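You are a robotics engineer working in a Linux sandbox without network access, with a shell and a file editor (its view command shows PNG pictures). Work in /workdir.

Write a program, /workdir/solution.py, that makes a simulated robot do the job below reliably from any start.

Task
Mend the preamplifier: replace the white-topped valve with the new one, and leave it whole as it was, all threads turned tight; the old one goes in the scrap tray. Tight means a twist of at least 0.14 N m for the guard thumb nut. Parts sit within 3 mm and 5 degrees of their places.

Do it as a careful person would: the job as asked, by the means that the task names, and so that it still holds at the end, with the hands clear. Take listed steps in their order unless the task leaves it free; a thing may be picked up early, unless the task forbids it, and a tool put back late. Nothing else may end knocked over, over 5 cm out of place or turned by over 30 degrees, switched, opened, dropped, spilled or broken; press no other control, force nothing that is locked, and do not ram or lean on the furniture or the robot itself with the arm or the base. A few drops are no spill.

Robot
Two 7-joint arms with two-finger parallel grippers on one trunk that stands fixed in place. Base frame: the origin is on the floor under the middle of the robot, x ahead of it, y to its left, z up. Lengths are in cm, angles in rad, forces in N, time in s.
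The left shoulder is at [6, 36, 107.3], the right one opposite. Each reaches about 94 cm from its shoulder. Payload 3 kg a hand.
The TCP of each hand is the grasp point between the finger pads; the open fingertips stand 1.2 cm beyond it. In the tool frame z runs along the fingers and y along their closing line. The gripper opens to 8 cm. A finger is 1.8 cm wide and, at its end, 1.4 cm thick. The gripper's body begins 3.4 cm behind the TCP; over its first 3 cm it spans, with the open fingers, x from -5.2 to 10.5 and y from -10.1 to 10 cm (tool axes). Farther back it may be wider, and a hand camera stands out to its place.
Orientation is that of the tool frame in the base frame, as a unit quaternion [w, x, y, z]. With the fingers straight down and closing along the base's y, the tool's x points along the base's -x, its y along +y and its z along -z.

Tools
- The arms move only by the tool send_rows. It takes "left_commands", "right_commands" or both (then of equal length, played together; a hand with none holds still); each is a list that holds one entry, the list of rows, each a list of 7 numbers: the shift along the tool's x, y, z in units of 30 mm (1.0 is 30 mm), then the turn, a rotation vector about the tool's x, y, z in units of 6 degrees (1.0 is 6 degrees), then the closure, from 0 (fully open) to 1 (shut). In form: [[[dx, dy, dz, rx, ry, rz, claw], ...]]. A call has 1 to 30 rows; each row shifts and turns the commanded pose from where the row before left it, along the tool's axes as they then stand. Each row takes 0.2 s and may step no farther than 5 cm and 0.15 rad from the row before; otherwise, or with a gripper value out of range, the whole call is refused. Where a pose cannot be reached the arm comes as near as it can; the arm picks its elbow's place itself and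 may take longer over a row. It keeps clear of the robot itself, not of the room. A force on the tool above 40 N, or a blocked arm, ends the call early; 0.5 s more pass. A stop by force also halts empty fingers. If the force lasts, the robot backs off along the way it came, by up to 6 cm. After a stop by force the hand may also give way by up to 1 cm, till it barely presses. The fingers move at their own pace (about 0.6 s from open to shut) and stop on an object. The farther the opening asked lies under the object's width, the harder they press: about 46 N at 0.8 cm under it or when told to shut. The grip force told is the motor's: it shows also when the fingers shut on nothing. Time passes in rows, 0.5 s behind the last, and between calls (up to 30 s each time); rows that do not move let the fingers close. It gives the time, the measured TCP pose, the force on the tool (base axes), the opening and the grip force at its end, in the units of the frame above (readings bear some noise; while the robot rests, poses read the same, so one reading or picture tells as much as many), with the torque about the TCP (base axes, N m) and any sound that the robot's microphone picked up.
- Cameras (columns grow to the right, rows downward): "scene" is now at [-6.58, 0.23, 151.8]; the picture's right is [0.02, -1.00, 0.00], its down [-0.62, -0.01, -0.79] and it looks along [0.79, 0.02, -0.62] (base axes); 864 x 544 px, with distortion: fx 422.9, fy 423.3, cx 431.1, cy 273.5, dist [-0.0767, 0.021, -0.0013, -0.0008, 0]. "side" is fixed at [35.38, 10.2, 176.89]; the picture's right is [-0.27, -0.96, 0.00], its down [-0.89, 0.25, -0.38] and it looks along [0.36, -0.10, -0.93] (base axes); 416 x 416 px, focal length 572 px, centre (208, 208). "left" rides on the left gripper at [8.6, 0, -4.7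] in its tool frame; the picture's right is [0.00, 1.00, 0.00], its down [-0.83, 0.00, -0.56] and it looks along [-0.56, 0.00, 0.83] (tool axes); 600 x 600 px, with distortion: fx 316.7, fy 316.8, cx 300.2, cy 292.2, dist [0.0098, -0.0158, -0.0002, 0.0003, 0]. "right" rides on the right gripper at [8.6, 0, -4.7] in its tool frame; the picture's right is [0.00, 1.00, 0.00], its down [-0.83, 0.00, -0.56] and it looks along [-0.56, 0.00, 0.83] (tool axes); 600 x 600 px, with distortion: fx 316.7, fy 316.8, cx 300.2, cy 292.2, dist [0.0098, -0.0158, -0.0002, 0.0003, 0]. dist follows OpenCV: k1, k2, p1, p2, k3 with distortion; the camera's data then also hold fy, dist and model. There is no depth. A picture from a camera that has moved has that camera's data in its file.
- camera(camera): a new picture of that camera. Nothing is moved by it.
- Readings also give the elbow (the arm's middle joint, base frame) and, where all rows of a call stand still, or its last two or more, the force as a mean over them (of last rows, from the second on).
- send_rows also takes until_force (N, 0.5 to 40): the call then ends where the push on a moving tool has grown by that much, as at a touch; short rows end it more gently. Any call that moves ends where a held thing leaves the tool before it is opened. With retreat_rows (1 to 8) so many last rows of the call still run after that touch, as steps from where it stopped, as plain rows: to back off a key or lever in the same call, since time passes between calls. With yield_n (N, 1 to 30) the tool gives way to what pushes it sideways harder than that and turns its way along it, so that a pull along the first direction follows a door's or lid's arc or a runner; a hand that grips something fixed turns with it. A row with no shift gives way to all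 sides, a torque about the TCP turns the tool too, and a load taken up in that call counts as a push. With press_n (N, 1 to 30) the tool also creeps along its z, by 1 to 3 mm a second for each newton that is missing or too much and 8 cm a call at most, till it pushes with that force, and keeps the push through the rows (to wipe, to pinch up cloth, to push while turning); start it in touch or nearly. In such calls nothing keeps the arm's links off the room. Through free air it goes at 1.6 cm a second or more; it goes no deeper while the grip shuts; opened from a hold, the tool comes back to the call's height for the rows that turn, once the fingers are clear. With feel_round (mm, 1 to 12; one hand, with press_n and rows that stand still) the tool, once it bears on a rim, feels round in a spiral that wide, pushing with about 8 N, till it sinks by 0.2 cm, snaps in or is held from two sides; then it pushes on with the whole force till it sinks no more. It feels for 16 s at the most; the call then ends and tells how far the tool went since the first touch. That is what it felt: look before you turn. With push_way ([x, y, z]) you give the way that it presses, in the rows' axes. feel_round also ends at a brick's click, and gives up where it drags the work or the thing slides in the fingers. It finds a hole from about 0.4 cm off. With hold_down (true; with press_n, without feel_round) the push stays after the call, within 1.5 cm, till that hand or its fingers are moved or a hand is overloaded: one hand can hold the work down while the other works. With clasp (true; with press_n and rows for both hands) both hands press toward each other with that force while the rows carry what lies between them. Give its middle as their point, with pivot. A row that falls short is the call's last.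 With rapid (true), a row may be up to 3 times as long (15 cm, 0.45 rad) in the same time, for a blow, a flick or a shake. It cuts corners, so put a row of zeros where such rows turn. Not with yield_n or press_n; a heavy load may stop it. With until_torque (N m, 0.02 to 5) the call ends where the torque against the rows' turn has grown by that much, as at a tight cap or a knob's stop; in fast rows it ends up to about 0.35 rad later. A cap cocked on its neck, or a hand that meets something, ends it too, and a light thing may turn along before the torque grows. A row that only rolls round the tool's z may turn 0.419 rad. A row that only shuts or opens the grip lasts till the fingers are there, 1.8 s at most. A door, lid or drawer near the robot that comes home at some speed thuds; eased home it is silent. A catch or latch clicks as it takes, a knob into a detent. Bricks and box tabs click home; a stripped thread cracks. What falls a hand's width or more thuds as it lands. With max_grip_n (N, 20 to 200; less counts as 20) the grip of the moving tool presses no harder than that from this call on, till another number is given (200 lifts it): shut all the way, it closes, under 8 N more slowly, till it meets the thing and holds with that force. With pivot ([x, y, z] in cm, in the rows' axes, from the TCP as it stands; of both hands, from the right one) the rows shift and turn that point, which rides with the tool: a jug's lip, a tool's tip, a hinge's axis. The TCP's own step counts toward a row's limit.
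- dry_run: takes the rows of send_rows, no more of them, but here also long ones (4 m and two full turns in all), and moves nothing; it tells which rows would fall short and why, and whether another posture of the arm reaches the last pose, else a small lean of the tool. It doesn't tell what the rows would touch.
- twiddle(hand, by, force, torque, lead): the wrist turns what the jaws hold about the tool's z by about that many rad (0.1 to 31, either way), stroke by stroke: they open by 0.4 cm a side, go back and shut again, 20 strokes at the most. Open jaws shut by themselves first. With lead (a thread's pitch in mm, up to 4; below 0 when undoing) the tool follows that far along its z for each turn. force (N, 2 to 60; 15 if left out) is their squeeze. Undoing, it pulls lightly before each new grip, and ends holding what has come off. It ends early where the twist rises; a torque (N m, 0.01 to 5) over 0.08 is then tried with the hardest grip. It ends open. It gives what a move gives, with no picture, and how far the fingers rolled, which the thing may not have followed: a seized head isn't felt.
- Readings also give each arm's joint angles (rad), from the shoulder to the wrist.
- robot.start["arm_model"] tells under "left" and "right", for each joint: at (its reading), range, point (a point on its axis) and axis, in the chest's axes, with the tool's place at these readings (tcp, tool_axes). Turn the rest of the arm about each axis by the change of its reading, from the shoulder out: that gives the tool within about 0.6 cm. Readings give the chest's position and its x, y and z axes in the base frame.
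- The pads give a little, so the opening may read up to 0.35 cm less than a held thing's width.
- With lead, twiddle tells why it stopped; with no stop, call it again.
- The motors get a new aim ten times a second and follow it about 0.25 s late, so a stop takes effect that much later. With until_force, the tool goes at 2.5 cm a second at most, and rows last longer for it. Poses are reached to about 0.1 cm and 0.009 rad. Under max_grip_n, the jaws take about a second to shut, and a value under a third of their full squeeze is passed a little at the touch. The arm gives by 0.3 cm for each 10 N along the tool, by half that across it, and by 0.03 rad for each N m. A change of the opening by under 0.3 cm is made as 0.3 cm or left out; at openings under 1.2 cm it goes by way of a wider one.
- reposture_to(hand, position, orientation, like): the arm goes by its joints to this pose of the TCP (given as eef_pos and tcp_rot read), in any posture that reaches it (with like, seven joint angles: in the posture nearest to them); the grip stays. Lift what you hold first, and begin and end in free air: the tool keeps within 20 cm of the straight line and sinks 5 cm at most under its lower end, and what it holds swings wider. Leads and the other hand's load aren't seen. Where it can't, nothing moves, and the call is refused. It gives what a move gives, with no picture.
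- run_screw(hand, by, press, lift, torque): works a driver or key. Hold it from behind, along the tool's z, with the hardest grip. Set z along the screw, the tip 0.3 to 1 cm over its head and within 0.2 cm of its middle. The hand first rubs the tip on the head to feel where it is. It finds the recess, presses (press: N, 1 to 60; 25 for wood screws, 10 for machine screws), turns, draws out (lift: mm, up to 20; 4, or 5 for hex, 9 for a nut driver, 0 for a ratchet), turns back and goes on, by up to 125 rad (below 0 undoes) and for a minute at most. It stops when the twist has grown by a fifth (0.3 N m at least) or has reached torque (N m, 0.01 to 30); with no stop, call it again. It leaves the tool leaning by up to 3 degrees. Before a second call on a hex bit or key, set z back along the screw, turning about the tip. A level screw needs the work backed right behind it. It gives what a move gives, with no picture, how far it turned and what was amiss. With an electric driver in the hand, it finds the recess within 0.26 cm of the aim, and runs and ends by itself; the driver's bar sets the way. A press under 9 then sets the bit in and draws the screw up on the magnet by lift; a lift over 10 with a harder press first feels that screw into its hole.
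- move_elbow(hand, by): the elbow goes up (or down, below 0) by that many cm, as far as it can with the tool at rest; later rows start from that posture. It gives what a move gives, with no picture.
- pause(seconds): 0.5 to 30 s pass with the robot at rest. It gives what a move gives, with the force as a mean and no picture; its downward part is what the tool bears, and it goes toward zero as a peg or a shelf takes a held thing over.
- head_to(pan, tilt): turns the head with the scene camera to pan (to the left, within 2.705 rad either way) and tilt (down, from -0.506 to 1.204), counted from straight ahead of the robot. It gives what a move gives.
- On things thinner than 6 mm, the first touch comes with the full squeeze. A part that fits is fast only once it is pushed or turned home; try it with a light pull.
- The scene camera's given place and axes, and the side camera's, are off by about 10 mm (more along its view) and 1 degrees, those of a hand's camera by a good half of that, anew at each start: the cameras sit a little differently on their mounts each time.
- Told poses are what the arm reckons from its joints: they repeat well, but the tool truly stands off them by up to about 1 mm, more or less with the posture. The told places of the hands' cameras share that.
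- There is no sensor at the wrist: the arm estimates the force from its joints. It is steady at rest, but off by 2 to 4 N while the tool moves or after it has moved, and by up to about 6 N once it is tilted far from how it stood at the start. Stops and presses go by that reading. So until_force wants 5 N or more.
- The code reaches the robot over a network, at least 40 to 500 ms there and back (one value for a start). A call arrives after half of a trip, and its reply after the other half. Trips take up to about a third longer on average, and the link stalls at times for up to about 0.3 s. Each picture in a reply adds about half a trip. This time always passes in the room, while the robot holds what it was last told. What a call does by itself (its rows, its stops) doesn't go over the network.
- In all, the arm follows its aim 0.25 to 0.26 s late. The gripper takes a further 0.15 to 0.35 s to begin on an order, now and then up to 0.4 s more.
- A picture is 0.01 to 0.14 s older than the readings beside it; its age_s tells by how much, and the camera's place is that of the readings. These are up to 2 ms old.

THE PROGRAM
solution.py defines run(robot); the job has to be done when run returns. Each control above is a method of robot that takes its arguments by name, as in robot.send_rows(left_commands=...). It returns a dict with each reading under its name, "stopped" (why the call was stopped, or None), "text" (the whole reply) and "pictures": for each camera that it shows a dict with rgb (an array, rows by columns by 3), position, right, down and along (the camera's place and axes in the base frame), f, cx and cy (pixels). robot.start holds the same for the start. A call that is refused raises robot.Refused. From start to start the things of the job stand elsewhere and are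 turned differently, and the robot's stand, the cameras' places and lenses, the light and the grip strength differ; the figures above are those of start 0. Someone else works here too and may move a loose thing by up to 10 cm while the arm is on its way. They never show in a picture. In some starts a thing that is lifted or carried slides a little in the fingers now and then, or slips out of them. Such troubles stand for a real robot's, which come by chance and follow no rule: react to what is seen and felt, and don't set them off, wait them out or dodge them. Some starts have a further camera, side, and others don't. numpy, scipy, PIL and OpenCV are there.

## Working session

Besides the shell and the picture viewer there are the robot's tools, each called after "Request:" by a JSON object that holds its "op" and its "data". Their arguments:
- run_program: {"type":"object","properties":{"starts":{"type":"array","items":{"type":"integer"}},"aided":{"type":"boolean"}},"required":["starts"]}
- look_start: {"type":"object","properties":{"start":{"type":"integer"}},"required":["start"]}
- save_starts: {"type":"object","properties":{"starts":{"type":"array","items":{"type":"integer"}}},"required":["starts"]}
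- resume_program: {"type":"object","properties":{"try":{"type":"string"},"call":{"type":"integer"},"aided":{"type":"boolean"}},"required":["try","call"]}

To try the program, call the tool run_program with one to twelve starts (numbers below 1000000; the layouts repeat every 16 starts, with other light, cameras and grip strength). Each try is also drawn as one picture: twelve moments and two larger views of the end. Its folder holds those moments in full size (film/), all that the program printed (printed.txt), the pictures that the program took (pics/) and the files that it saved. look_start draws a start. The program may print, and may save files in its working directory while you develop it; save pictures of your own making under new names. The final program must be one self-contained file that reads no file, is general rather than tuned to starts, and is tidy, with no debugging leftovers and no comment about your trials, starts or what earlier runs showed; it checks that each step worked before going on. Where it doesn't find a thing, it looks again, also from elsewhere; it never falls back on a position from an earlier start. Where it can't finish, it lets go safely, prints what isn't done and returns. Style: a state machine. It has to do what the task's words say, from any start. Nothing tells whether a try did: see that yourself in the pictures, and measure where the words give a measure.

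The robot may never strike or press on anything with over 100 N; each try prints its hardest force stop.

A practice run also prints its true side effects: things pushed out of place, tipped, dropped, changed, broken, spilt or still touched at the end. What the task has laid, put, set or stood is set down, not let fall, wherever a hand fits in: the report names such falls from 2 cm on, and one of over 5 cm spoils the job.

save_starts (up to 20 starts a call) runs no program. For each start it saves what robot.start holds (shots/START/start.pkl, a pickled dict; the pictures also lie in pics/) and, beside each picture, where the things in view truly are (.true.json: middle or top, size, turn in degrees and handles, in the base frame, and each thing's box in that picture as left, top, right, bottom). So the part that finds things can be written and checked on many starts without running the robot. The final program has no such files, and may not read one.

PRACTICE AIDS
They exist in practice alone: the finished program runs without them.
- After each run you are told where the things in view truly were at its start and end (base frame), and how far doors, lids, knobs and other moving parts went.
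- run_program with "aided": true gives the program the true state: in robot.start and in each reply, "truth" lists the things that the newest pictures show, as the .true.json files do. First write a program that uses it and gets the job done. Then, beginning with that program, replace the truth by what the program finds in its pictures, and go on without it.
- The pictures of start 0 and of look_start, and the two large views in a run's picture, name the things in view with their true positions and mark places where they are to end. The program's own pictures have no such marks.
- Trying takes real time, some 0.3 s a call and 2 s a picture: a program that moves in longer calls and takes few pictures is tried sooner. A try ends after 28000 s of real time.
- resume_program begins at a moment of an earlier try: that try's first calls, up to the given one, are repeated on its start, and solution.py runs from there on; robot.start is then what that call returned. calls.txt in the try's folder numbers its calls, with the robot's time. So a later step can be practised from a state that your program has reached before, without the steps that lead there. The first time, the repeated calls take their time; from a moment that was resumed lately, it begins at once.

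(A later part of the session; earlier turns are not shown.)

```bash
cd /workdir; cat src/00_head.py src/10_geometry.py src/15_parts.py
```

```text
import itertools
from collections import Counter
from contextlib import suppress
from enum import Enum
from functools import reduce
from typing import NamedTuple

import cv2
import numpy as np
from scipy.ndimage import binary_opening
from scipy.sparse import coo_matrix
from scipy.sparse.csgraph import connected_components
from scipy.spatial import KDTree
from scipy.spatial.transform import Rotation

# ---------------------------------------------------------------- geometry (cm; poses are 4 x 4)

EX, EY, EZ = np.eye(3)


def unit(v):
    return v / np.maximum(np.linalg.norm(v, axis=-1, keepdims=True), 1e-12)


def pose(p=(0, 0, 0), R=np.eye(3)):
    T = np.zeros((*np.broadcast_shapes(np.shape(p)[:-1], np.shape(R)[:-2]), 4, 4))
    T[..., :3, :3], T[..., :3, 3], T[..., 3, 3] = R, p, 1
    return T


def rotation(v):
    """The matrices for rotation vectors."""
    return Rotation.from_rotvec(np.reshape(v, (-1, 3))).as_matrix().reshape(*np.shape(v), 3)


def frame(p, x, y, z):
    """The pose with these axes, squared up."""
    u, _, v = np.linalg.svd(np.array([x, y, z], float).T)
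    return pose(p, u @ v)


def shift(x=0.0, y=0.0, z=0.0):
    return pose((x, y, z))


def turn(axis, degrees):
    return pose(R=rotation(np.multiply.outer(np.radians(degrees), axis)))


def twist(v):
    """The pose for six numbers: a shift and a rotation vector."""
    return pose(v[..., :3], rotation(v[..., 3:]))


def rotvec(R):
    return Rotation.from_matrix(R[:3, :3]).as_rotvec()


def inv(T):
    return pose(-T[:3, :3].T @ T[:3, 3], T[:3, :3].T)


def carry(T, P):
    return np.asarray(P, float) @ T[:3, :3].T + T[:3, 3]


def heading(v):
    return float(np.degrees(np.arctan2(v[1], v[0])))


def wrap(degrees):
    return (degrees + 180.0) % 360.0 - 180.0


def between(a, b):
    """The angle between two directions, in degrees."""
    return float(np.degrees(np.arccos(np.clip(unit(a) @ unit(b), -1, 1))))


def apart(A, B):
    """How far two poses differ: (cm, degrees)."""
    D = inv(A) @ B
    return float(np.linalg.norm(D[:3, 3])), float(np.degrees(np.linalg.norm(rotvec(D))))


def raised(T, dz):
    return shift(z=dz) @ T


def resting(T, P):
    """The pose raised or lowered till the lowest of the points that it carries is at height 0."""
    return raised(T, -carry(T, P)[:, 2].min())


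def lattice(xs, ys, zs):
    return np.array(list(itertools.product(xs, ys, zs)), float)


def stroke(a, b, step):
    """Points and tangents along a straight edge."""
    a, b = np.asarray(a, float), np.asarray(b, float)
    n = max(2, int(np.linalg.norm(b - a) / step))
    return a + np.outer((np.arange(n) + 0.5) / n, b - a), np.tile(unit(b - a), (n, 1))


def circle(centre, r, step):
    """Points and tangents round a circle about z."""
    t = np.linspace(0, 2 * np.pi, max(12, int(2 * np.pi * r / step)), endpoint=False)
    return (np.asarray(centre, float) + r * np.stack([np.cos(t), np.sin(t), 0 * t], 1),
            np.stack([-np.sin(t), np.cos(t), 0 * t], 1))


def outside(*excess):
    """The signed distance from a solid, given how far points lie beyond its faces in directions square to each other."""
    return np.sqrt(sum(np.maximum(e, 0) ** 2 for e in excess)) + np.minimum(reduce(np.maximum, excess), 0)


class Box:
    """A block between two corners. Its edges count as outline unless it is plain."""

    def __init__(self, lo, hi, plain=False):
        self.lo, self.hi = np.minimum(lo, hi).astype(float), np.maximum(lo, hi).astype(float)
        self.plain = plain

    def outline(self, eye, step):
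        edges, ends = [], (self.lo, self.hi)
        for k in range(0 if self.plain else 3):
            i, j = (k + 1) % 3, (k + 2) % 3
            for si, sj in itertools.product((0, 1), repeat=2):
                if (eye[i] - ends[si][i]) * (si - 0.5) > 0 or (eye[j] - ends[sj][j]) * (sj - 0.5) > 0:
                    a, b = self.lo.copy(), self.hi.copy()
                    a[i] = b[i] = ends[si][i]
                    a[j] = b[j] = ends[sj][j]
                    edges.append(stroke(a, b, step))
        return edges

    def hides(self, eye, P):
        d = P - eye
        d = np.where(np.abs(d) < 1e-9, 1e-9, d)
        t0, t1 = (self.lo + 0.03 - eye) / d, (self.hi - 0.03 - eye) / d
        return np.maximum(np.minimum(t0, t1).max(-1), 0) < np.minimum(np.maximum(t0, t1).min(-1), 1)

    def distance(self, P):
        return outside(*(np.maximum(lo - P[..., k], P[..., k] - hi) for k, (lo, hi) in enumerate(zip(self.lo, self.hi))))

    def skin(self, step):
        ticks = [np.linspace(a, b, 2 + int((b - a) / step)) for a, b in zip(self.lo, self.hi)]
        P = np.stack(np.meshgrid(*ticks), -1).reshape(-1, 3)
        return P[self.distance(P) > -1e-6]


class Round:
    """An upright cylinder from z0 to z1; `rims` tells which of its two rims show as edges."""

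    def __init__(self, r, z0, z1, y=0.0, rims=(True, True), plain=False):
        self.r, self.z0, self.z1, self.xy, self.rims, self.plain = r, z0, z1, np.array([0, y], float), rims, plain

    def outline(self, eye, step):
        if self.plain:
            return []
        edges = [circle((*self.xy, z), self.r, step) for z, shown in zip((self.z0, self.z1), self.rims) if shown]
        off = eye[:2] - self.xy
        for side in (-1, 1) if self.r < np.linalg.norm(off) else ():
            t = np.arctan2(off[1], off[0]) + side * np.arccos(self.r / np.linalg.norm(off))
            foot = self.xy + self.r * np.array([np.cos(t), np.sin(t)])
            edges.append(stroke((*foot, self.z0), (*foot, self.z1), step))
        return edges

    def hides(self, eye, P):
        d, off = P - eye, eye[:2] - self.xy
        a, b = np.maximum((d[..., :2] ** 2).sum(-1), 1e-9), d[..., :2] @ off
        disc = b * b - a * (off @ off - (self.r - 0.03) ** 2)
        root = np.sqrt(np.maximum(disc, 0))
        dz = np.where(np.abs(d[..., 2]) < 1e-9, 1e-9, d[..., 2])
        t0, t1 = (self.z0 + 0.02 - eye[2]) / dz, (self.z1 - 0.02 - eye[2]) / dz
        enter = np.maximum(np.maximum((-b - root) / a, np.minimum(t0, t1)), 0)
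        return (disc > 0) & (enter < np.minimum(np.minimum((-b + root) / a, np.maximum(t0, t1)), 1))

    def distance(self, P):
        return outside(np.sqrt(P[..., 0] ** 2 + (P[..., 1] - self.xy[1]) ** 2) - self.r,
                       np.maximum(self.z0 - P[..., 2], P[..., 2] - self.z1))

    def skin(self, step):
        heights = np.linspace(self.z0, self.z1, 2 + int((self.z1 - self.z0) / step))
        return np.vstack([circle((*self.xy, z), self.r, step)[0] for z in heights])


class Dome:
    """The upper half of a ball of radius r about a point z up the axis, flattened to a height."""

    def __init__(self, r, z, height):
        self.centre, self.size = z * EZ, np.array([r, r, height])

    def outline(self, eye, step):
        e = (eye - self.centre) / self.size
        across = unit(np.cross(e, EZ + 1e-6 * EX))
        F = frame(e / (e @ e), across, np.cross(unit(e), across), unit(e))
        P, D = circle((0, 0, 0), np.sqrt(max(1 - 1 / (e @ e), 0)), step / self.size[0])
        upper = carry(F, P)[:, 2] > 0
        return [(self.centre + carry(F, P[upper]) * self.size, unit(D[upper] @ F[:3, :3].T * self.size))]

    def hides(self, eye, P):
        e, d = (eye - self.centre) / self.size, (P - eye) / self.size
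        nearest = e + d * np.clip(-(d @ e) / (d * d).sum(-1), 0, 1)[..., None]
        return np.linalg.norm(nearest, axis=-1) < 0.97

    def distance(self, P):
        return (np.linalg.norm((P - self.centre) / self.size, axis=-1) - 1) * self.size[2]

    def skin(self, step):
        return self.centre + np.vstack([circle((0, 0, np.sin(a)), np.cos(a), step)[0] for a in (0.5, 1.0, 1.4)]) * self.size


class Hole:
    """The mouth of a hole in a face that looks up (+1) or down (-1); it is outline only."""

    def __init__(self, r, z, x=0.0, y=0.0, facing=1):
        self.r, self.centre, self.facing = r, np.array([x, y, z], float), facing

    def outline(self, eye, step):
        seen = self.facing * unit(eye - self.centre)[2] > 0.2
        return [circle(self.centre, self.r, step / 3)] if seen else []


def solids(shapes):
    return [s for s in shapes if not isinstance(s, Hole)]


def skin(shapes, step):
    return np.vstack([s.skin(step) for s in solids(shapes)])


def hidden(bodies, eye, P):
    """Which points the bodies, given as (shapes, pose), hide from the eye."""
    gone = np.zeros(P.shape[:-1], bool)
    for shapes, T in bodies:
        local_eye, local = carry(inv(T), eye), carry(inv(T), P)
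        for s in solids(shapes):
            gone |= s.hides(local_eye, local)
    return gone


def distance(bodies, P):
    """How far each point is from the nearest of the bodies."""
    least = np.full(P.shape[:-1], 99.0)
    for shapes, T in bodies:
        local = carry(inv(T), P)
        for s in solids(shapes):
            least = np.minimum(least, s.distance(local))
    return least


# ---------------------------------------------------------------- the parts


class Kind:
    """One sort of part: its shapes, points inside it by their tint, how it rests on the bench, and the yaws to look for.

    A part that is propped up on something tells as `level` what it is when it lies flat.
    """

    def __init__(self, shapes, tints, rest=np.eye(4), yaws=(0,), level=None):
        self.shapes, self.tints, self.rest, self.yaws = shapes, tints, rest, yaws
        self.level, self.propped = level or self, level is not None
        self.skin = skin(shapes, 0.7)
        self.middle = np.vstack(list(tints.values())).mean(0)
        self.round = len(yaws) == 1

    def tilted(self, axis, angles):
        """The kinds for this one, propped up by these angles about a level axis."""
        return [Kind(self.shapes, self.tints, resting(turn(axis, angle) @ self.rest, self.skin), range(0, 360, 15), self)
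                for angle in angles]

    def nearest_likeness(self, T, before):
        """The turn about its own axis that leaves a part at T looking the same and brings it nearest to `before`."""
        period = 1 if self.round else self.yaws.stop if self.yaws.start == 0 else 360
        if before is None or period == 360:
            return np.eye(4)
        return turn(EZ, period * round(heading((inv(T) @ before)[:3, 0]) / period))

    def border(self, T):
        """Points on the bench just outside the part's footprint."""
        P = carry(T, self.skin)
        hull = cv2.convexHull(P[:, :2].astype(np.float32))[:, 0]
        rim = np.vstack([np.linspace(a, b, 12) for a, b in zip(hull, np.roll(hull, -1, 0))])
        run = np.cumsum(np.linalg.norm(np.diff(rim, axis=0, prepend=rim[:1]), axis=1))
        rim = rim[np.searchsorted(run, np.linspace(0, run[-1], 20, endpoint=False))]
        out = unit(np.roll(rim, -1, 0) - np.roll(rim, 1, 0))[:, ::-1] * (1, -1)
        return np.column_stack([rim + 1.1 * out, np.full(len(rim), P[:, 2].min())])


STUD_Y, STUD_TOP, SOCKET_TOP, CHASSIS_TOP = 5.6, 15.5, 6.05, 4.45
AMP = Kind(
    [Box((-3.82, -7.95, 0), (7.19, 7.95, CHASSIS_TOP)), Box((4.17, -3.94, CHASSIS_TOP), (6.88, 3.94, 8.41)),
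     Box((-4.9, -6.45, 1.55), (-3.82, -1.7, 3.15), plain=True), Round(1.66, CHASSIS_TOP, SOCKET_TOP),
     *[s for y in (-STUD_Y, STUD_Y) for s in (Round(0.5, CHASSIS_TOP, 13.4, y=y, rims=(False, True)),
                                              Round(0.24, 13.4, STUD_TOP - 0.1, y=y, rims=(False, False)))]],
    {"pale": np.vstack([lattice([-3], [-0.5, 1.5, 3.5, 7], [3]), lattice([-3, 0, 3], [-7.2, 7.2], [3.8])]),
     "grey": lattice([5.5], [-3, 0, 3], [7.5])},
    yaws=range(-30, 31, 6))
NUT = Kind(
    [Round(0.65, 0, 0.39, plain=True), Round(1.05, 0.39, 1.51), Hole(0.25, 1.51)],
    {"brass": lattice([-0.55, 0.55], [-0.55, 0.55], [0.6, 1.1])})
LYING_NUT = Kind(
    [Round(0.62, 0, 0.39, rims=(True, False)), Round(1.03, 0.39, 1.51), Hole(0.25, 1.51), Hole(0.25, 0, facing=-1)],
    NUT.tints, shift(z=1.05) @ turn(EY, 90) @ shift(z=-0.85), range(0, 360, 30))
UPTURNED_NUT = Kind(LYING_NUT.shapes, NUT.tints, shift(z=1.51) @ turn(EY, 180))
PLATE = Kind(
    [Box((-2.18, -6.8, 0), (2.18, 6.8, 0.98)), Hole(1.19, 0.98), Hole(0.33, 0.98, y=-STUD_Y), Hole(0.33, 0.98, y=STUD_Y)],
    {"dark": lattice([-1.5, 1.5], [-6, -3, 0, 3, 6], [0.5])},
    yaws=range(0, 180, 10))
SHIELD = Kind(
    [Round(1.92, 0, 8.55), Round(1.8, 8.55, 8.65, plain=True), Hole(1.03, 8.65)],
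    {"grey": circle((0, 0, 8.65), 1.4, 0.7)[0], "dim": lattice([-0.25, 0.25], [-0.25, 0.25], [8.65])})
LYING_SHIELD = Kind(
    [*SHIELD.shapes, Hole(1.68, 0, facing=-1)],
    {"grey": lattice([-0.9, 0.9], [-0.9, 0.9], [0.8, 3, 5.5, 7.8])},
    shift(z=1.92) @ turn(EY, 90) @ shift(z=-4.3), range(0, 360, 15))
VALVE = Kind(
    [Round(0.38, 0, 1.4, rims=(False, False)), Round(0.92, 0.4, 1.4, rims=(False, False)), Round(1.53, 1.4, 3.38),
     Round(1.39, 3.38, 7.0, rims=(False, False)), Dome(1.39, 7.0, 1.2)],
    {"black": lattice([-0.7, 0.7], [-0.7, 0.7], [1.9, 2.8]), "grey": lattice([-0.4, 0.4], [-0.4, 0.4], [1, 4.2, 5.6, 7])},
    shift(z=1.55) @ turn(EY, 92.4) @ shift(z=-4.1), range(0, 360, 15))
HOLDER = Kind(
    [Box((-2.5, -2.5, 0), (2.5, 2.5, 2.0)), Hole(1.04, 2.0)],
    {"shade": lattice([-0.3, 0.3], [-0.3, 0.3], [2]), "wood": circle((0, 0, 2), 1.85, 0.9)[0]},
    yaws=range(0, 90, 15))
IN_HOLDER = shift(z=0.6)
FULL_HOLDER = Kind(
    HOLDER.shapes,
    {"grey": lattice([-0.5, 0.5], [-0.5, 0.5], [4.5, 6, 7.5])},
    yaws=HOLDER.yaws)
TRAY_INSIDE, TRAY_RIM = np.array([5.7, 3.2, 0.4]), 2.4
TRAY = Kind(
    [Box((-6.17, -3.6, 0), (6.17, 3.6, 2.2))],
    {"red": lattice([-5.2, -2, 2, 5.2], [-2.7, 0, 2.7], [1.2])},
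    yaws=range(0, 180, 12))
TUMBLED = {NUT: [LYING_NUT, UPTURNED_NUT], SHIELD: [LYING_SHIELD]}
PROPPED = {PLATE: PLATE.tilted(EX, (11, 28, 48)) + PLATE.tilted(EY, (22, 55)),
           VALVE: VALVE.tilted(EY, (-45, -20, 20, 45)), SHIELD: LYING_SHIELD.tilted(EY, (-45, -20, 20, 45))}


class Part:
    """A thing of the job. It rides on its parent (another part or a hand) or stands on the bench by itself."""

    def __init__(self, name, kind, parent=None, local=None):
        self.name, self.kind, self.parent, self.local = name, kind, parent, local
        self.seat, self.lost, self.dropped, self.pull = local, parent is None, False, EZ
        self.kinds = (kind, *TUMBLED.get(kind, ()))

    @property
    def base(self):
        """The lowest of the parts that it rides on, or itself."""
        return self.parent.base if isinstance(self.parent, Part) else self

    @property
    def placed(self):
        """Whether it has been seen anywhere yet."""
        return self.base.local is not None

    @property
    def known(self):
        return not self.base.lost

    @property
    def pose(self):
        return self.local if self.parent is None else self.parent.pose @ self.local

    @pose.setter
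    def pose(self, T):
        self.local = T if self.parent is None else inv(self.parent.pose) @ T

    @property
    def body(self):
        return self.kind.shapes, self.pose

    @property
    def middle(self):
        return carry(self.pose, self.kind.middle)

    def attach(self, parent, T=None):
        T = self.pose if T is None else T
        self.parent, self.lost, self.dropped = parent, False, False
        self.pose = T


def finger_shapes(gap, grow=0.0):
    """The fingers, in the tool frame."""
    return [Box((-0.92 - grow, s * (gap / 2 - grow), z0), (0.92 + grow, s * (gap / 2 + thick + grow), z1 + grow))
            for s in (-1, 1) for z0, z1, thick in ((-0.8, 1.2, 1.5), (-1.8, -0.8, 2.1), (-3.4, -1.8, 2.65))]


PALM = [Box((-2.6, -10.2, -6.0), (2.6, 10.2, -3.4))]
HAND = [*PALM, Box((-3.2, -10.3, -10.5), (3.2, 10.3, -6.0)), Box((-5.4, -1.8, -10.0), (-2.0, 1.8, -5.6)),
        Box((6.8, -1.6, -7.0), (10.6, 1.6, -3.2)), Box((3.0, -1.0, -12.0), (9.0, 1.0, -6.5)),
        Round(4.6, -14.0, -10.0), Round(5.6, -26.0, -14.0)]
HAND_SKIN = skin(HAND, 2.0)
```

```bash
cd /workdir; cat src/20_vision.py src/30_arm.py
```

```text
# ---------------------------------------------------------------- seeing


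class Camera:
    """What is learnt about a hand's camera: how it truly sits on its mount, and the bench's colour in it."""

    def __init__(self):
        self.fix, self.wood = np.eye(4), None


class View:
    """A hand camera's picture, free of distortion, with the hand as it stood."""

    def __init__(self, picture, camera, hand, gap):
        self.K = np.array([[picture["f"], 0, picture["cx"]], [0, picture.get("fy", picture["f"]), picture["cy"]], [0, 0, 1]])
        self.size = picture["rgb"].shape[1::-1]
        maps = cv2.initUndistortRectifyMap(self.K, np.array(picture.get("dist", np.zeros(5)), float), None,
                                           self.K, self.size, cv2.CV_32FC1)
        rgb = cv2.remap(np.ascontiguousarray(picture["rgb"], np.float32), *maps, cv2.INTER_CUBIC, borderMode=cv2.BORDER_REPLICATE)
        self.rgb = cv2.GaussianBlur(rgb.clip(0, 255), (0, 0), 0.7)
        self.told = frame(*(picture[k] for k in ("position", "right", "down", "along")))
        self.camera, self.hand, self.gap, self.tints = camera, hand, gap, None
        self.masks = [(PALM + finger_shapes(gap, 0.15), hand)]

    @property
    def eye(self):
        return self.told @ self.camera.fix

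    def pixels(self, P):
        Q = carry(inv(self.eye), P)
        return Q[..., :2] / np.maximum(Q[..., 2:], 0.1) * self.K.diagonal()[:2] + self.K[:2, 2]

    def read(self, image, P):
        """An image's values where the points appear."""
        uv = np.clip(self.pixels(P).round().astype(int), 0, np.array(self.size) - 1)
        return image[uv[..., 1], uv[..., 0]]

    def sort_colours(self, bench, bodies=()):
        """Rates each pixel for each tint, against the wood at these points of the bench."""
        bench = bench[self.shows(bench, bodies)]
        if len(bench) > 40:
            self.camera.wood = np.median(self.read(self.rgb, bench), 0)
        wood = np.median(self.rgb, (0, 1)) if self.camera.wood is None else self.camera.wood
        q = np.log((cv2.GaussianBlur(self.rgb, (0, 0), 1.1) + 2) / (wood + 2)).astype(np.float32)
        light, warm, cool = q.mean(-1), q[..., 0] - q[..., 1], q[..., 2] - q[..., 1]
        above = lambda value, limit, span: np.clip(0.5 + (value - limit) / span, 0, 1)
        grey, red = above(cool - warm, 0.15, 0.14), above(warm, 0.35, 0.3)
        tints = {"grey": grey, "red": red, "pale": grey * above(light, -0.4, 0.3),
                 "dark": grey * above(-light, 0.3, 0.3), "black": np.maximum(grey * above(-light, 0.6, 0.4), above(-light, 0.9, 0.4)),
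                 "dim": above(-light, 0.2, 0.6), "shade": above(-light, 0.7, 0.5),
                 "wood": (1 - grey) * (1 - red) * above(light, -0.9, 0.3),
                 "brass": (1 - red) * (1 - grey) * np.maximum(above(-cool, 0.12, 0.12), 0.7 * above(-light, 0.3, 0.2))}
        self.tints = {name: (255 * share).astype(np.uint8) for name, share in tints.items()}

    def tint(self, name, P, treat=lambda image: image):
        """How much of a tint the picture has where the points appear, from 0 to 1."""
        return self.read(treat(self.tints[name]), P) / 255

    def shows(self, P, bodies=(), border=3):
        """Which points are in the picture and hidden neither by the masks (hands and their loads) nor by the bodies."""
        uv = self.pixels(P)
        inside = (uv > border).all(-1) & (uv < np.array(self.size) - border).all(-1) & (carry(inv(self.eye), P)[..., 2] > 1)
        return inside & ~hidden([*self.masks, *bodies], self.eye[:3, 3], P)

    def open_area(self, margin):
        """The pixels that the hand leaves free."""
        mask = np.ones(self.size[::-1], np.uint8)
        for s in PALM + finger_shapes(self.gap):
            P = carry(self.hand, s.skin(1.0))
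            P = P[carry(inv(self.eye), P)[:, 2] > 1.0]
            cv2.fillConvexPoly(mask, cv2.convexHull(self.pixels(P).round().astype(np.int32)), 0)
        return cv2.erode(mask, np.ones((2 * margin + 1,) * 2, np.uint8), borderValue=1)


def stereo(a, b):
    """The points that two views from side by side (a left of b) agree on."""
    base = b.eye[:3, 3] - a.eye[:3, 3]
    down = unit(np.cross(a.eye[:3, 2], base))
    level = frame(a.eye[:3, 3], unit(base), down, np.cross(unit(base), down))
    warps = [a.K @ level[:3, :3].T @ v.eye[:3, :3] @ np.linalg.inv(v.K) for v in (a, b)]
    pad = lambda image: cv2.copyMakeBorder(image, 0, 0, 96, 0, cv2.BORDER_CONSTANT)
    left, right = (pad(cv2.warpPerspective(v.rgb, H, a.size).astype(np.uint8))
                   for v, H in zip((a, b), warps))
    free = [cv2.warpPerspective(v.open_area(22), H, a.size, flags=cv2.INTER_NEAREST) for v, H in zip((a, b), warps)]
    matcher = cv2.StereoSGBM_create(0, 96, 7, P1=600, P2=4000, disp12MaxDiff=1, preFilterCap=31, uniquenessRatio=15,
                                    speckleWindowSize=150, speckleRange=1, mode=cv2.STEREO_SGBM_MODE_HH)
    disparity = matcher.compute(left, right)[:, 96:] / 16.0
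    v, u = np.nonzero((disparity > 12) & (free[0] > 0))
    d = disparity[v, u]
    good = (u - d > 6) & (free[1][v, np.maximum(u - d, 0).astype(int)] > 0)
    depth = a.K[0, 0] * np.linalg.norm(base) / d
    Q = np.stack([(u - a.K[0, 2]) / a.K[0, 0], (v - a.K[1, 2]) / a.K[1, 1], np.ones_like(d)], 1) * depth[:, None]
    return carry(level, Q[good])


def outline(view, bodies, others):
    """The visible points of the bodies' outline: their places, pixels and normals, and the pixels that each
    moves along its normal for a cm's move along x, y and z."""
    eye, points, tangents = view.eye, [np.zeros((0, 3))], [np.zeros((0, 3))]
    for shapes, T in bodies:
        local = carry(inv(T), eye[:3, 3])
        step = np.clip(np.linalg.norm(local - (0, 0, 4)) / 70, 0.12, 0.6)
        for shape in shapes:
            for P, D in shape.outline(local, step):
                points.append(carry(T, P))
                tangents.append(D @ T[:3, :3].T)
    P, D = np.vstack(points), np.vstack(tangents)
    seen = view.shows(P, [*bodies, *others], 5)
    P, D = P[seen], D[seen]
    uv, Q = view.pixels(P), carry(inv(eye), P)
    normals = unit(view.pixels(P + 0.01 * D) - uv)[:, ::-1] * (1, -1)
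    g = normals * view.K.diagonal()[:2] / Q[:, 2:]
    return P, uv, normals, np.column_stack([g, -(g * Q[:, :2]).sum(1) / Q[:, 2]]) @ eye[:3, :3].T


def slopes(view, uv, normals, width):
    """How steeply the colour changes along each normal, in half-pixel steps from -width to width; more so in the dark."""
    along, profile = np.arange(-width - 0.5, width + 0.51, 0.5), 0
    for off in (-1.5, 0, 1.5):
        at = (uv[:, None] + along[:, None] * normals[:, None] + off * normals[:, None, ::-1] * (-1, 1)).astype(np.float32)
        profile = profile + cv2.remap(view.rgb, at[..., 0], at[..., 1], cv2.INTER_LINEAR, borderMode=cv2.BORDER_REPLICATE) / 3
    boost = np.clip(130 / (profile.mean((1, 2)) + 35), 1, 2)
    return np.linalg.norm(profile[:, 2:] - profile[:, :-2], axis=2) * boost[:, None]


def nearest_edges(slope):
    """For each row of slopes, how far from the middle the likeliest edge lies (px), and how strong it is."""
    along = (np.arange(slope.shape[1]) - slope.shape[1] // 2) / 2
    peak = (slope[:, 1:-1] >= slope[:, 2:]) & (slope[:, 1:-1] > slope[:, :-2])
    merit = np.where(peak, np.sqrt(slope[:, 1:-1]) * np.exp(-0.5 * (along[1:-1] / (0.6 * along[-1])) ** 2), 0)
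    k, row = merit.argmax(1) + 1, np.arange(len(slope))
    a, b, c = slope[row, k - 1], slope[row, k], slope[row, k + 1]
    found = merit.max(1) > 0
    return (along[k] + 0.25 * (a - c) / np.minimum(a - 2 * b + c, -1e-6)) * found, b * found


def vote(J, slope):
    """The move, in units of its spread, that puts most of the outline on edges; J gives the pixels for a unit."""
    dice, every = np.random.default_rng(0), 1 + len(J) // 500
    J, gain = J[::every], np.tanh(slope[::every] / 18).astype(np.float32)
    moves, rows = np.vstack([np.zeros(12), dice.normal(0, 0.85, (2500, 12))]), np.arange(len(J))
    free = np.abs(J).max(0) > 0
    for blur, scatter in ((3.0, 0.25), (2.0, 0.12), (1.0, 0.05), (1.0, 0.0)):
        soft = cv2.GaussianBlur(gain, (0, 1), blur)
        k = np.clip((2 * moves @ J.T + gain.shape[1] / 2).astype(int), 0, gain.shape[1] - 1)
        score = soft[rows, k].mean(1) - 0.006 * (moves[:, free] ** 2).sum(1)
        moves = moves[np.argsort(-score)[:30]]
        moves = np.vstack([moves, np.repeat(moves, 30, 0) + dice.normal(0, scatter, (900, 12))])
    return moves[0]


def fit(views, bodies, about, spread, others=(), camera=None):
    """Moves the bodies as one till their outline lies on the pictures' edges.

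    They move in the frame `about`; `spread` gives the likely size of that move along and round each of its axes
    (cm, degrees; 0 forbids it). With `camera`, its place on the hand is corrected as well.
    Gives the move and the share of the outline that has an edge under it.
    """
    spread = np.r_[spread[:3], np.radians(spread[3:]), np.r_[0.5, 0.5, 0.7, [0.01] * 3] * (camera is not None)]
    total, start, support = np.zeros(12), np.eye(4) if camera is None else camera.fix, 0.0
    for width in (40, 4, 2.5, 2, 2) if camera is None else (40, 12, 9, 6, 4, 3, 3, 2, 2, 2, 2):
        here = about @ twist(total[:6])
        levers, slope = [], []
        for view in views:
            P, uv, normals, g = outline(view, [(s, here @ inv(about) @ T) for s, T in bodies], others)
            if len(P):
                lever = [np.hstack([g @ F[:3, :3], np.cross(P - F[:3, 3], g) @ F[:3, :3]]) for F in (here, view.eye)]
                levers.append(np.hstack([lever[0], -lever[1]]) * spread)
                slope.append(slopes(view, uv, normals, width))
        if sum(map(len, levers)) < 12:
            return np.eye(4), 0.0
        J, slope = np.vstack(levers), np.vstack(slope)
        if width > 20:
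            step = vote(J, slope)
        else:
            off, strength = nearest_edges(slope)
            before, left, trust = total / np.maximum(spread, 1e-9), off * 0.4, np.clip((strength - 4) / 10, 0, 1)
            for _ in range(8):
                weight = trust / (1 + (left / max(0.45, width / 5)) ** 2) ** 2
                step = np.linalg.solve(J.T @ (J * weight[:, None]) + 2 * np.eye(12), J.T @ (weight * off) - 2 * before)
                left = off - J @ step
            support = float(np.mean(trust * (np.abs(left) < 1.2)))
        total += step * spread
        if camera is not None:
            camera.fix = start @ twist(total[6:])
    return about @ twist(total[:6]) @ inv(about), support


def likeness(views, kind, T, moves, seen):
    """How well the colours suit a part at T, shifted by each of the moves; `seen` tells which view shows which."""
    score = np.ones(len(moves))
    groups = [(tint, carry(T, P), 0.0) for tint, P in kind.tints.items()] + [("wood", kind.border(T), 0.35)]
    for tint, P, floor in groups:
        shares = [view.tint(tint, moves[:, None] + P).mean(1) for view in views]
        score *= floor + (1 - floor) * (shares * seen).sum(0) / np.maximum(seen.sum(0), 1)
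    return score


def resemblance(views, kind, T, others, riders=()):
    """The likeness at one pose, from the points that show; None where no view shows most of the part."""
    groups = [(tint, carry(T, P), 0.0) for tint, P in kind.tints.items()]
    views = [view for view in views if view.shows(np.vstack([P for _, P, _ in groups]), others).mean() > 0.7]
    score = 1.0
    for tint, P, floor in groups + [("wood", kind.border(T), 0.35)] if views else ():
        own = [s for s in solids(kind.shapes) if s.distance(carry(inv(T), P)).min() > 0.05]
        shown = np.concatenate([view.tint(tint, P[view.shows(P, [*others, *riders, (own, T)])]) for view in views])
        score *= floor + (1 - floor) * (float(shown.mean()) if len(shown) else 0.8)
    return score if views else None


def search(views, kind, places, others, riders=(), tries=7):
    """Looks for a part that rests at one of the places: by colour, then by outline. Gives its pose and a rating.

    `riders` are bodies that it carries, in its own frame.
    """
    rest, guesses, best, tried = kind.rest, [], (None, 0.0), []
    middle = places + carry(rest, kind.middle)
    seen = np.array([view.shows(middle, others) for view in views]) & (distance(others, middle) > 0.8)
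    near = [view.tint(next(iter(kind.tints)), middle, lambda image: cv2.blur(image, (25, 25))) for view in views]
    keep = (near * seen).sum(0) > 0.06 * seen.sum(0)
    for yaw in kind.yaws if keep.any() else ():
        score = likeness(views, kind, turn(EZ, yaw) @ rest, places[keep], seen[:, keep])
        guesses += [(score[k], places[keep][k], yaw) for k in np.argsort(-score)[:60] if score[k] > 0.12]
    for _, place, yaw in sorted(guesses, key=lambda guess: -guess[0]):
        if len(tried) == tries:
            break
        if any(np.linalg.norm(place - p) < 1.6 and abs(wrap(yaw - y)) < 25 for p, y in tried):
            continue
        tried.append((place, yaw))
        F = pose(place) @ turn(EZ, yaw)
        bodies = [(shapes, F @ rest @ T) for shapes, T in [(kind.shapes, np.eye(4)), *riders]]
        spread = (0.8, 0.8, 0.6, 9, 9, 10) if kind.propped else (0.8, 0.8, 0, 0, 0, 0 if kind.round else 10)
        move, support = fit(views, bodies, F @ pose(carry(rest, kind.middle)), spread, others)
        alike = resemblance(views, kind, move @ F @ rest, others, [(shapes, move @ T) for shapes, T in bodies[1:]])
        rating = support * (alike or 0.0) ** 0.5 - 0.07 * kind.propped
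        if rating > best[1]:
            best = move @ F @ rest, rating
    return best


def stripe(view, T, others):
    """Where the white stripe is on a standing valve's base: degrees round its axis, and how squarely it was seen."""
    angles = np.radians(np.arange(0, 360, 1.5))
    out = np.stack([np.cos(angles), np.sin(angles), 0 * angles], 1)
    P = carry(T, 1.58 * out + np.linspace(1.8, 3.0, 7)[:, None, None] * EZ)
    facing = out @ T[:3, :3].T @ unit((view.eye[:3, 3] - T[:3, 3]) * (1, 1, 0))
    uv = view.pixels(P).astype(np.float32)
    light = np.median(np.log(cv2.remap(view.rgb.mean(2), uv[..., 0], uv[..., 1], cv2.INTER_LINEAR) + 5), 0)
    ridge = (light - np.maximum(np.roll(light, 10), np.roll(light, -10))) * ((facing > 0.45) & view.shows(P, others).all(0))
    k = ridge.argmax()
    if ridge[k] < 0.25:
        return None, 0.0
    near = np.arange(-7, 8)
    weight = np.maximum(np.take(light, k + near, mode="wrap") - light[k] + 0.6 * ridge[k], 0)
    return 1.5 * (k + near @ weight / weight.sum()), facing[k]


# ---------------------------------------------------------------- the arms

DOWN = pose(R=np.diag([-1.0, 1.0, -1.0]))
MOUNT = frame((8.6, 0, -4.7), (0, 1, 0), (-0.83, 0, -0.56), (-0.56, 0, 0.83))
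TOUCH = 6.0


class Trouble(Exception):
    """A step did not work out."""


def swing(A, B):
    """The turn from A to B, split into a tilt of the tool's axis and a spin about it."""
    a, b = A[:3, 2], B[..., :3, 2]
    tilt = unit(np.cross(a, b)) * np.arccos(np.clip(b @ a, -1, 1))[..., None]
    tipped = rotation(tilt) @ A[:3, :3]
    return tilt, np.arctan2(*[(B[..., :3, 0] * tipped[..., k]).sum(-1) for k in (1, 0)])


def path(A, B, via=(), laps=0, cm=3.5, degrees=7.0):
    """Poses in small steps from A (left out) to B. A via point is a place and the share of the turn made there."""
    tilt, spin = swing(A, B)
    spin += 2 * np.pi * laps
    angle, legs = np.degrees(np.hypot(np.linalg.norm(tilt), spin)), []
    for (p, s), (q, t) in itertools.pairwise([(A[:3, 3], 0), *via, (B[:3, 3], 1)]):
        n = int(max(1, np.ceil(np.linalg.norm(q - p) / cm), np.ceil((t - s) * angle / degrees)))
        u = np.r_[np.arange(1, n + 1) / n, 1][:, None]
        share = s + (t - s) * u
        legs.append(pose(p + (q - p) * u, rotation(share * tilt) @ A[:3, :3] @ rotation(share * spin * EZ)))
    return legs


class Chain:
    """The kinematics of one arm, from the robot's own model of it; it works on many postures at once."""

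    def __init__(self, model, chest):
        self.rest = np.array(model["at"])
        self.low, self.high = np.array(model["range"]).T
        self.points, self.axes = carry(chest, model["point"]), unit(np.array(model["axis"]) @ chest[:3, :3].T)
        self.tool = chest @ frame(model["tcp"], *model["tool_axes"])
        bent = np.tile(self.rest, (100, 1))
        bent[:, 3] = np.linspace(self.low[3], self.high[3], 100)
        self.low[3] = bent[np.linalg.norm(self.forward(bent)[1][:, 5] - self.points[0], axis=1).argmax(), 3] + 0.1

    def spin_range(self, q):
        """How far the last joint lets the tool spin about its axis from a posture, either way."""
        return np.sort((np.array([self.low[6], self.high[6]]) - q[6]) * np.sign(self.axes[6] @ self.tool[:3, 2]))

    def forward(self, q):
        """The tool's pose, and a point and the direction of each joint's axis."""
        turns, R, t = rotation(self.axes * (q - self.rest)[..., None]), np.eye(3), 0.0
        points, axes = np.empty((*q.shape, 3)), np.empty((*q.shape, 3))
        for k in range(7):
            points[:, k], axes[:, k] = R @ self.points[k] + t, R @ self.axes[k]
            R = R @ turns[:, k]
            t = points[:, k] - R @ self.points[k]
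        return pose(t, R) @ self.tool, points, axes

    @staticmethod
    def jacobian(T, points, axes):
        return np.concatenate([np.cross(axes, T[:, None, :3, 3] - points) / 30, axes], 2)

    def step(self, q, goals):
        """The postures near q at the goals, their room (rad) to the joints' ends, and points from elbow to wrist."""
        for _ in range(4):
            T, points, axes = self.forward(q)
            miss = np.hstack([(goals[:, :3, 3] - T[:, :3, 3]) / 30, np.cross(T[:, :3, :3], goals[:, :3, :3], axis=1).sum(2) / 2])
            if np.abs(miss).max() < 2e-3:
                break
            J = self.jacobian(T, points, axes)
            change = (J @ np.linalg.solve(J.swapaxes(1, 2) @ J + 1e-4 * np.eye(6), miss[..., None]))[..., 0]
            q = np.clip(q + change / np.maximum(1, np.abs(change).max(1, keepdims=True) / 0.6), self.low, self.high)
        room = np.where(np.abs(miss).max(1) < 0.01, np.minimum(q - self.low, self.high - q).min(1), -1.0)
        return q, room, np.linspace(points[:, 3], points[:, 5], 4, axis=1)

    def elbow_up(self, q):
        """The postures with the tool where it is and the elbow as high as it goes."""
        goals = self.forward(q)[0]
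        for _ in range(8):
            T, points, axes = self.forward(q)
            idle = np.linalg.svd(self.jacobian(T, points, axes))[0][..., -1]
            rise = (idle[:, :3] * np.cross(axes[:, :3], points[:, 3:4] - points[:, :3])[..., 2]).sum(1, keepdims=True)
            q = self.step(q + idle * np.clip(rise / 8, -0.4, 0.4), goals)[0]
        return q


class Arm:
    """One arm with its hand and camera."""

    def __init__(self, robot, name, readings):
        self.robot, self.name, self.readings, self.camera = robot, name, readings, Camera()
        self.chain = Chain(readings["arm_model"][name], frame(readings["chest position"], *readings["chest axes"]))
        self.shoulder, self.side = self.chain.points[0], 1 if name == "left" else -1
        self.elbow_room = abs(self.shoulder[1]) + 9
        self.home = pose(self.shoulder + (42, 0, 11)) @ DOWN
        self.home_joints = self.trace(path(self.chain.tool, self.home)[0], self.chain.rest)[0]
        self.claw = 0.0 if self.gap > 7.8 else 1.0

    def reading(self, what):
        return np.array(self.readings[f"{self.name}_{what}"], float)

    @property
    def pose(self):
        w, x, y, z = self.reading("tcp_rot")
        return pose(self.reading("eef_pos"), Rotation.from_quat([x, y, z, w]).as_matrix())

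    @property
    def gap(self):
        return float(self.reading("finger_gap"))

    @property
    def down(self):
        """The way that weight pulls along the finger pads, in the tool frame."""
        return unit(self.pose[2, :3] * (-1, 0, -1))

    @property
    def side_room(self):
        """How far out to its side the hand may go."""
        return self.elbow_room + 16

    @property
    def body(self):
        return HAND + finger_shapes(self.gap), self.pose

    def trace(self, poses, q):
        """Foresees a way through the poses. Gives the last posture, the joints' room and the forearm at each pose,
        and the rows before which the elbow must be raised to keep it from swinging out too far."""
        q, rooms, forearms, halts = q[None], [], [], []
        limit = max(self.elbow_room, self.side * self.chain.forward(q)[1][0, 3, 1] + 0.3)
        for k, T in enumerate(poses):
            ahead = self.chain.step(q, T[None])
            if self.side * ahead[2][0, 0, 1] > limit:
                ahead = self.chain.step(self.chain.elbow_up(q), T[None])
                halts.append(k)
            q, room, forearm = ahead
            rooms.append(room[0] if self.side * forearm[0, 0, 1] < limit else -1.0)
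            forearms.append(forearm[0])
        return q[0], np.array(rooms), np.array(forearms), halts

    def reach(self, goals, lift):
        """For each goal the joints' room there and `lift` above it, coming from home, and the forearm there."""
        above = raised(goals, lift)
        tilt, spin = swing(self.home, goals)
        least = self.chain.spin_range(self.home_joints).mean() - np.pi
        spin = (spin - least) % (2 * np.pi) + least
        q = np.tile(self.home_joints, (len(goals), 1))
        for u in np.arange(1, 9) / 8:
            q, room, forearm = self.chain.step(q, pose(self.home[:3, 3] * (1 - u) + above[:, :3, 3] * u,
                                                 rotation(u * tilt) @ self.home[:3, :3] @ rotation(u * spin[:, None] * EZ)))
        out = self.side * forearm[:, 0, 1] > self.elbow_room - 2
        if out.any():
            q[out] = self.chain.elbow_up(q[out])
        q, below, forearm = self.chain.step(q, goals)
        below[self.side * forearm[:, 0, 1] > self.elbow_room - 1] = -1.0
        return np.minimum(room, below), forearm

    def call(self, tool, **arguments):
        reply = getattr(self.robot, tool)(**arguments)
        self.readings.update(reply)
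        return reply

    def picture(self):
        return View(self.call("camera", camera=self.name)["pictures"][self.name], self.camera, self.pose, self.gap)

    def play(self, poses, **options):
        """One row for each pose, from where the hand is. Tells why it stopped early, or None."""
        steps = [inv(A) @ B for A, B in itertools.pairwise([self.pose, *poses])]
        rows = [[*(S[:3, 3] / 3).tolist(), *(np.degrees(rotvec(S)) / 6).tolist(), self.claw] for S in steps]
        for first in range(0, len(rows), 30):
            stopped = self.call("send_rows", **{f"{self.name}_commands": [rows[first:first + 30]]}, **options)["stopped"]
            if stopped:
                return stopped
        return None

    def follow(self, poses):
        """Goes through the poses in free air."""
        while len(poses):
            halts = self.trace(poses[:30], self.reading("joint angles"))[3]
            if 0 in halts:
                self.call("move_elbow", hand=self.name, by=25)
                halts = self.trace(poses[:30], self.reading("joint angles"))[3]
            count = min(halts, default=30)
            stopped = self.play(poses[:count]) if count else "its elbow has no room"
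            if stopped:
                raise Trouble(f"the {self.name} arm was stopped: {stopped}")
            poses = poses[count:]

    def move(self, goal, cm=2.0):
        """A short straight move through free air."""
        stopped = self.play(path(self.pose, goal, cm=cm)[0])
        if stopped:
            raise Trouble(f"the {self.name} arm was stopped: {stopped}")

    def settle(self, goal, within=0.12):
        """A straight move, repeated for what is left of it sideways."""
        for _ in range(3):
            miss = goal[:3, 3] - self.pose[:3, 3]
            if np.linalg.norm(miss * (1, 1, 0.4)) < within and apart(self.pose, goal)[1] < 0.9:
                break
            self.move(goal)

    def feel(self, goal, cm=0.2):
        """A slow straight move that ends at a touch. Tells whether it was stopped."""
        return bool(self.play(path(self.pose, goal, cm=cm, degrees=2)[0], until_force=TOUCH))

    def creep(self, goal, cm=0.5):
        """A slow straight move that must not meet anything."""
        for _ in range(5):
            before = self.pose
            if not self.feel(goal, cm) or apart(self.pose, goal)[0] < 0.15:
                return
            if apart(before, self.pose)[0] < 0.15:
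                break
            cm = 0.2
        raise Trouble(f"the {self.name} hand met something on its way")

    def press(self, force, rows, slide=np.zeros(3), **options):
        """Pushes straight down for a while, and may slide along meanwhile."""
        poses = pose(np.linspace(slide / rows, slide, rows)) @ self.pose
        self.play(poses, press_n=force, push_way=(-self.pose[2, :3]).tolist(), **options)

    def twiddle(self, **arguments):
        reply = self.call("twiddle", hand=self.name, **arguments)
        self.claw = 1.0 if self.reading("grip_force") > 5 else 1 - self.gap / 8.0
        return reply

    def jaws(self, gap):
        self.claw = float(np.clip(1 - gap / 8.0, 0, 1))
        self.play([self.pose])
```

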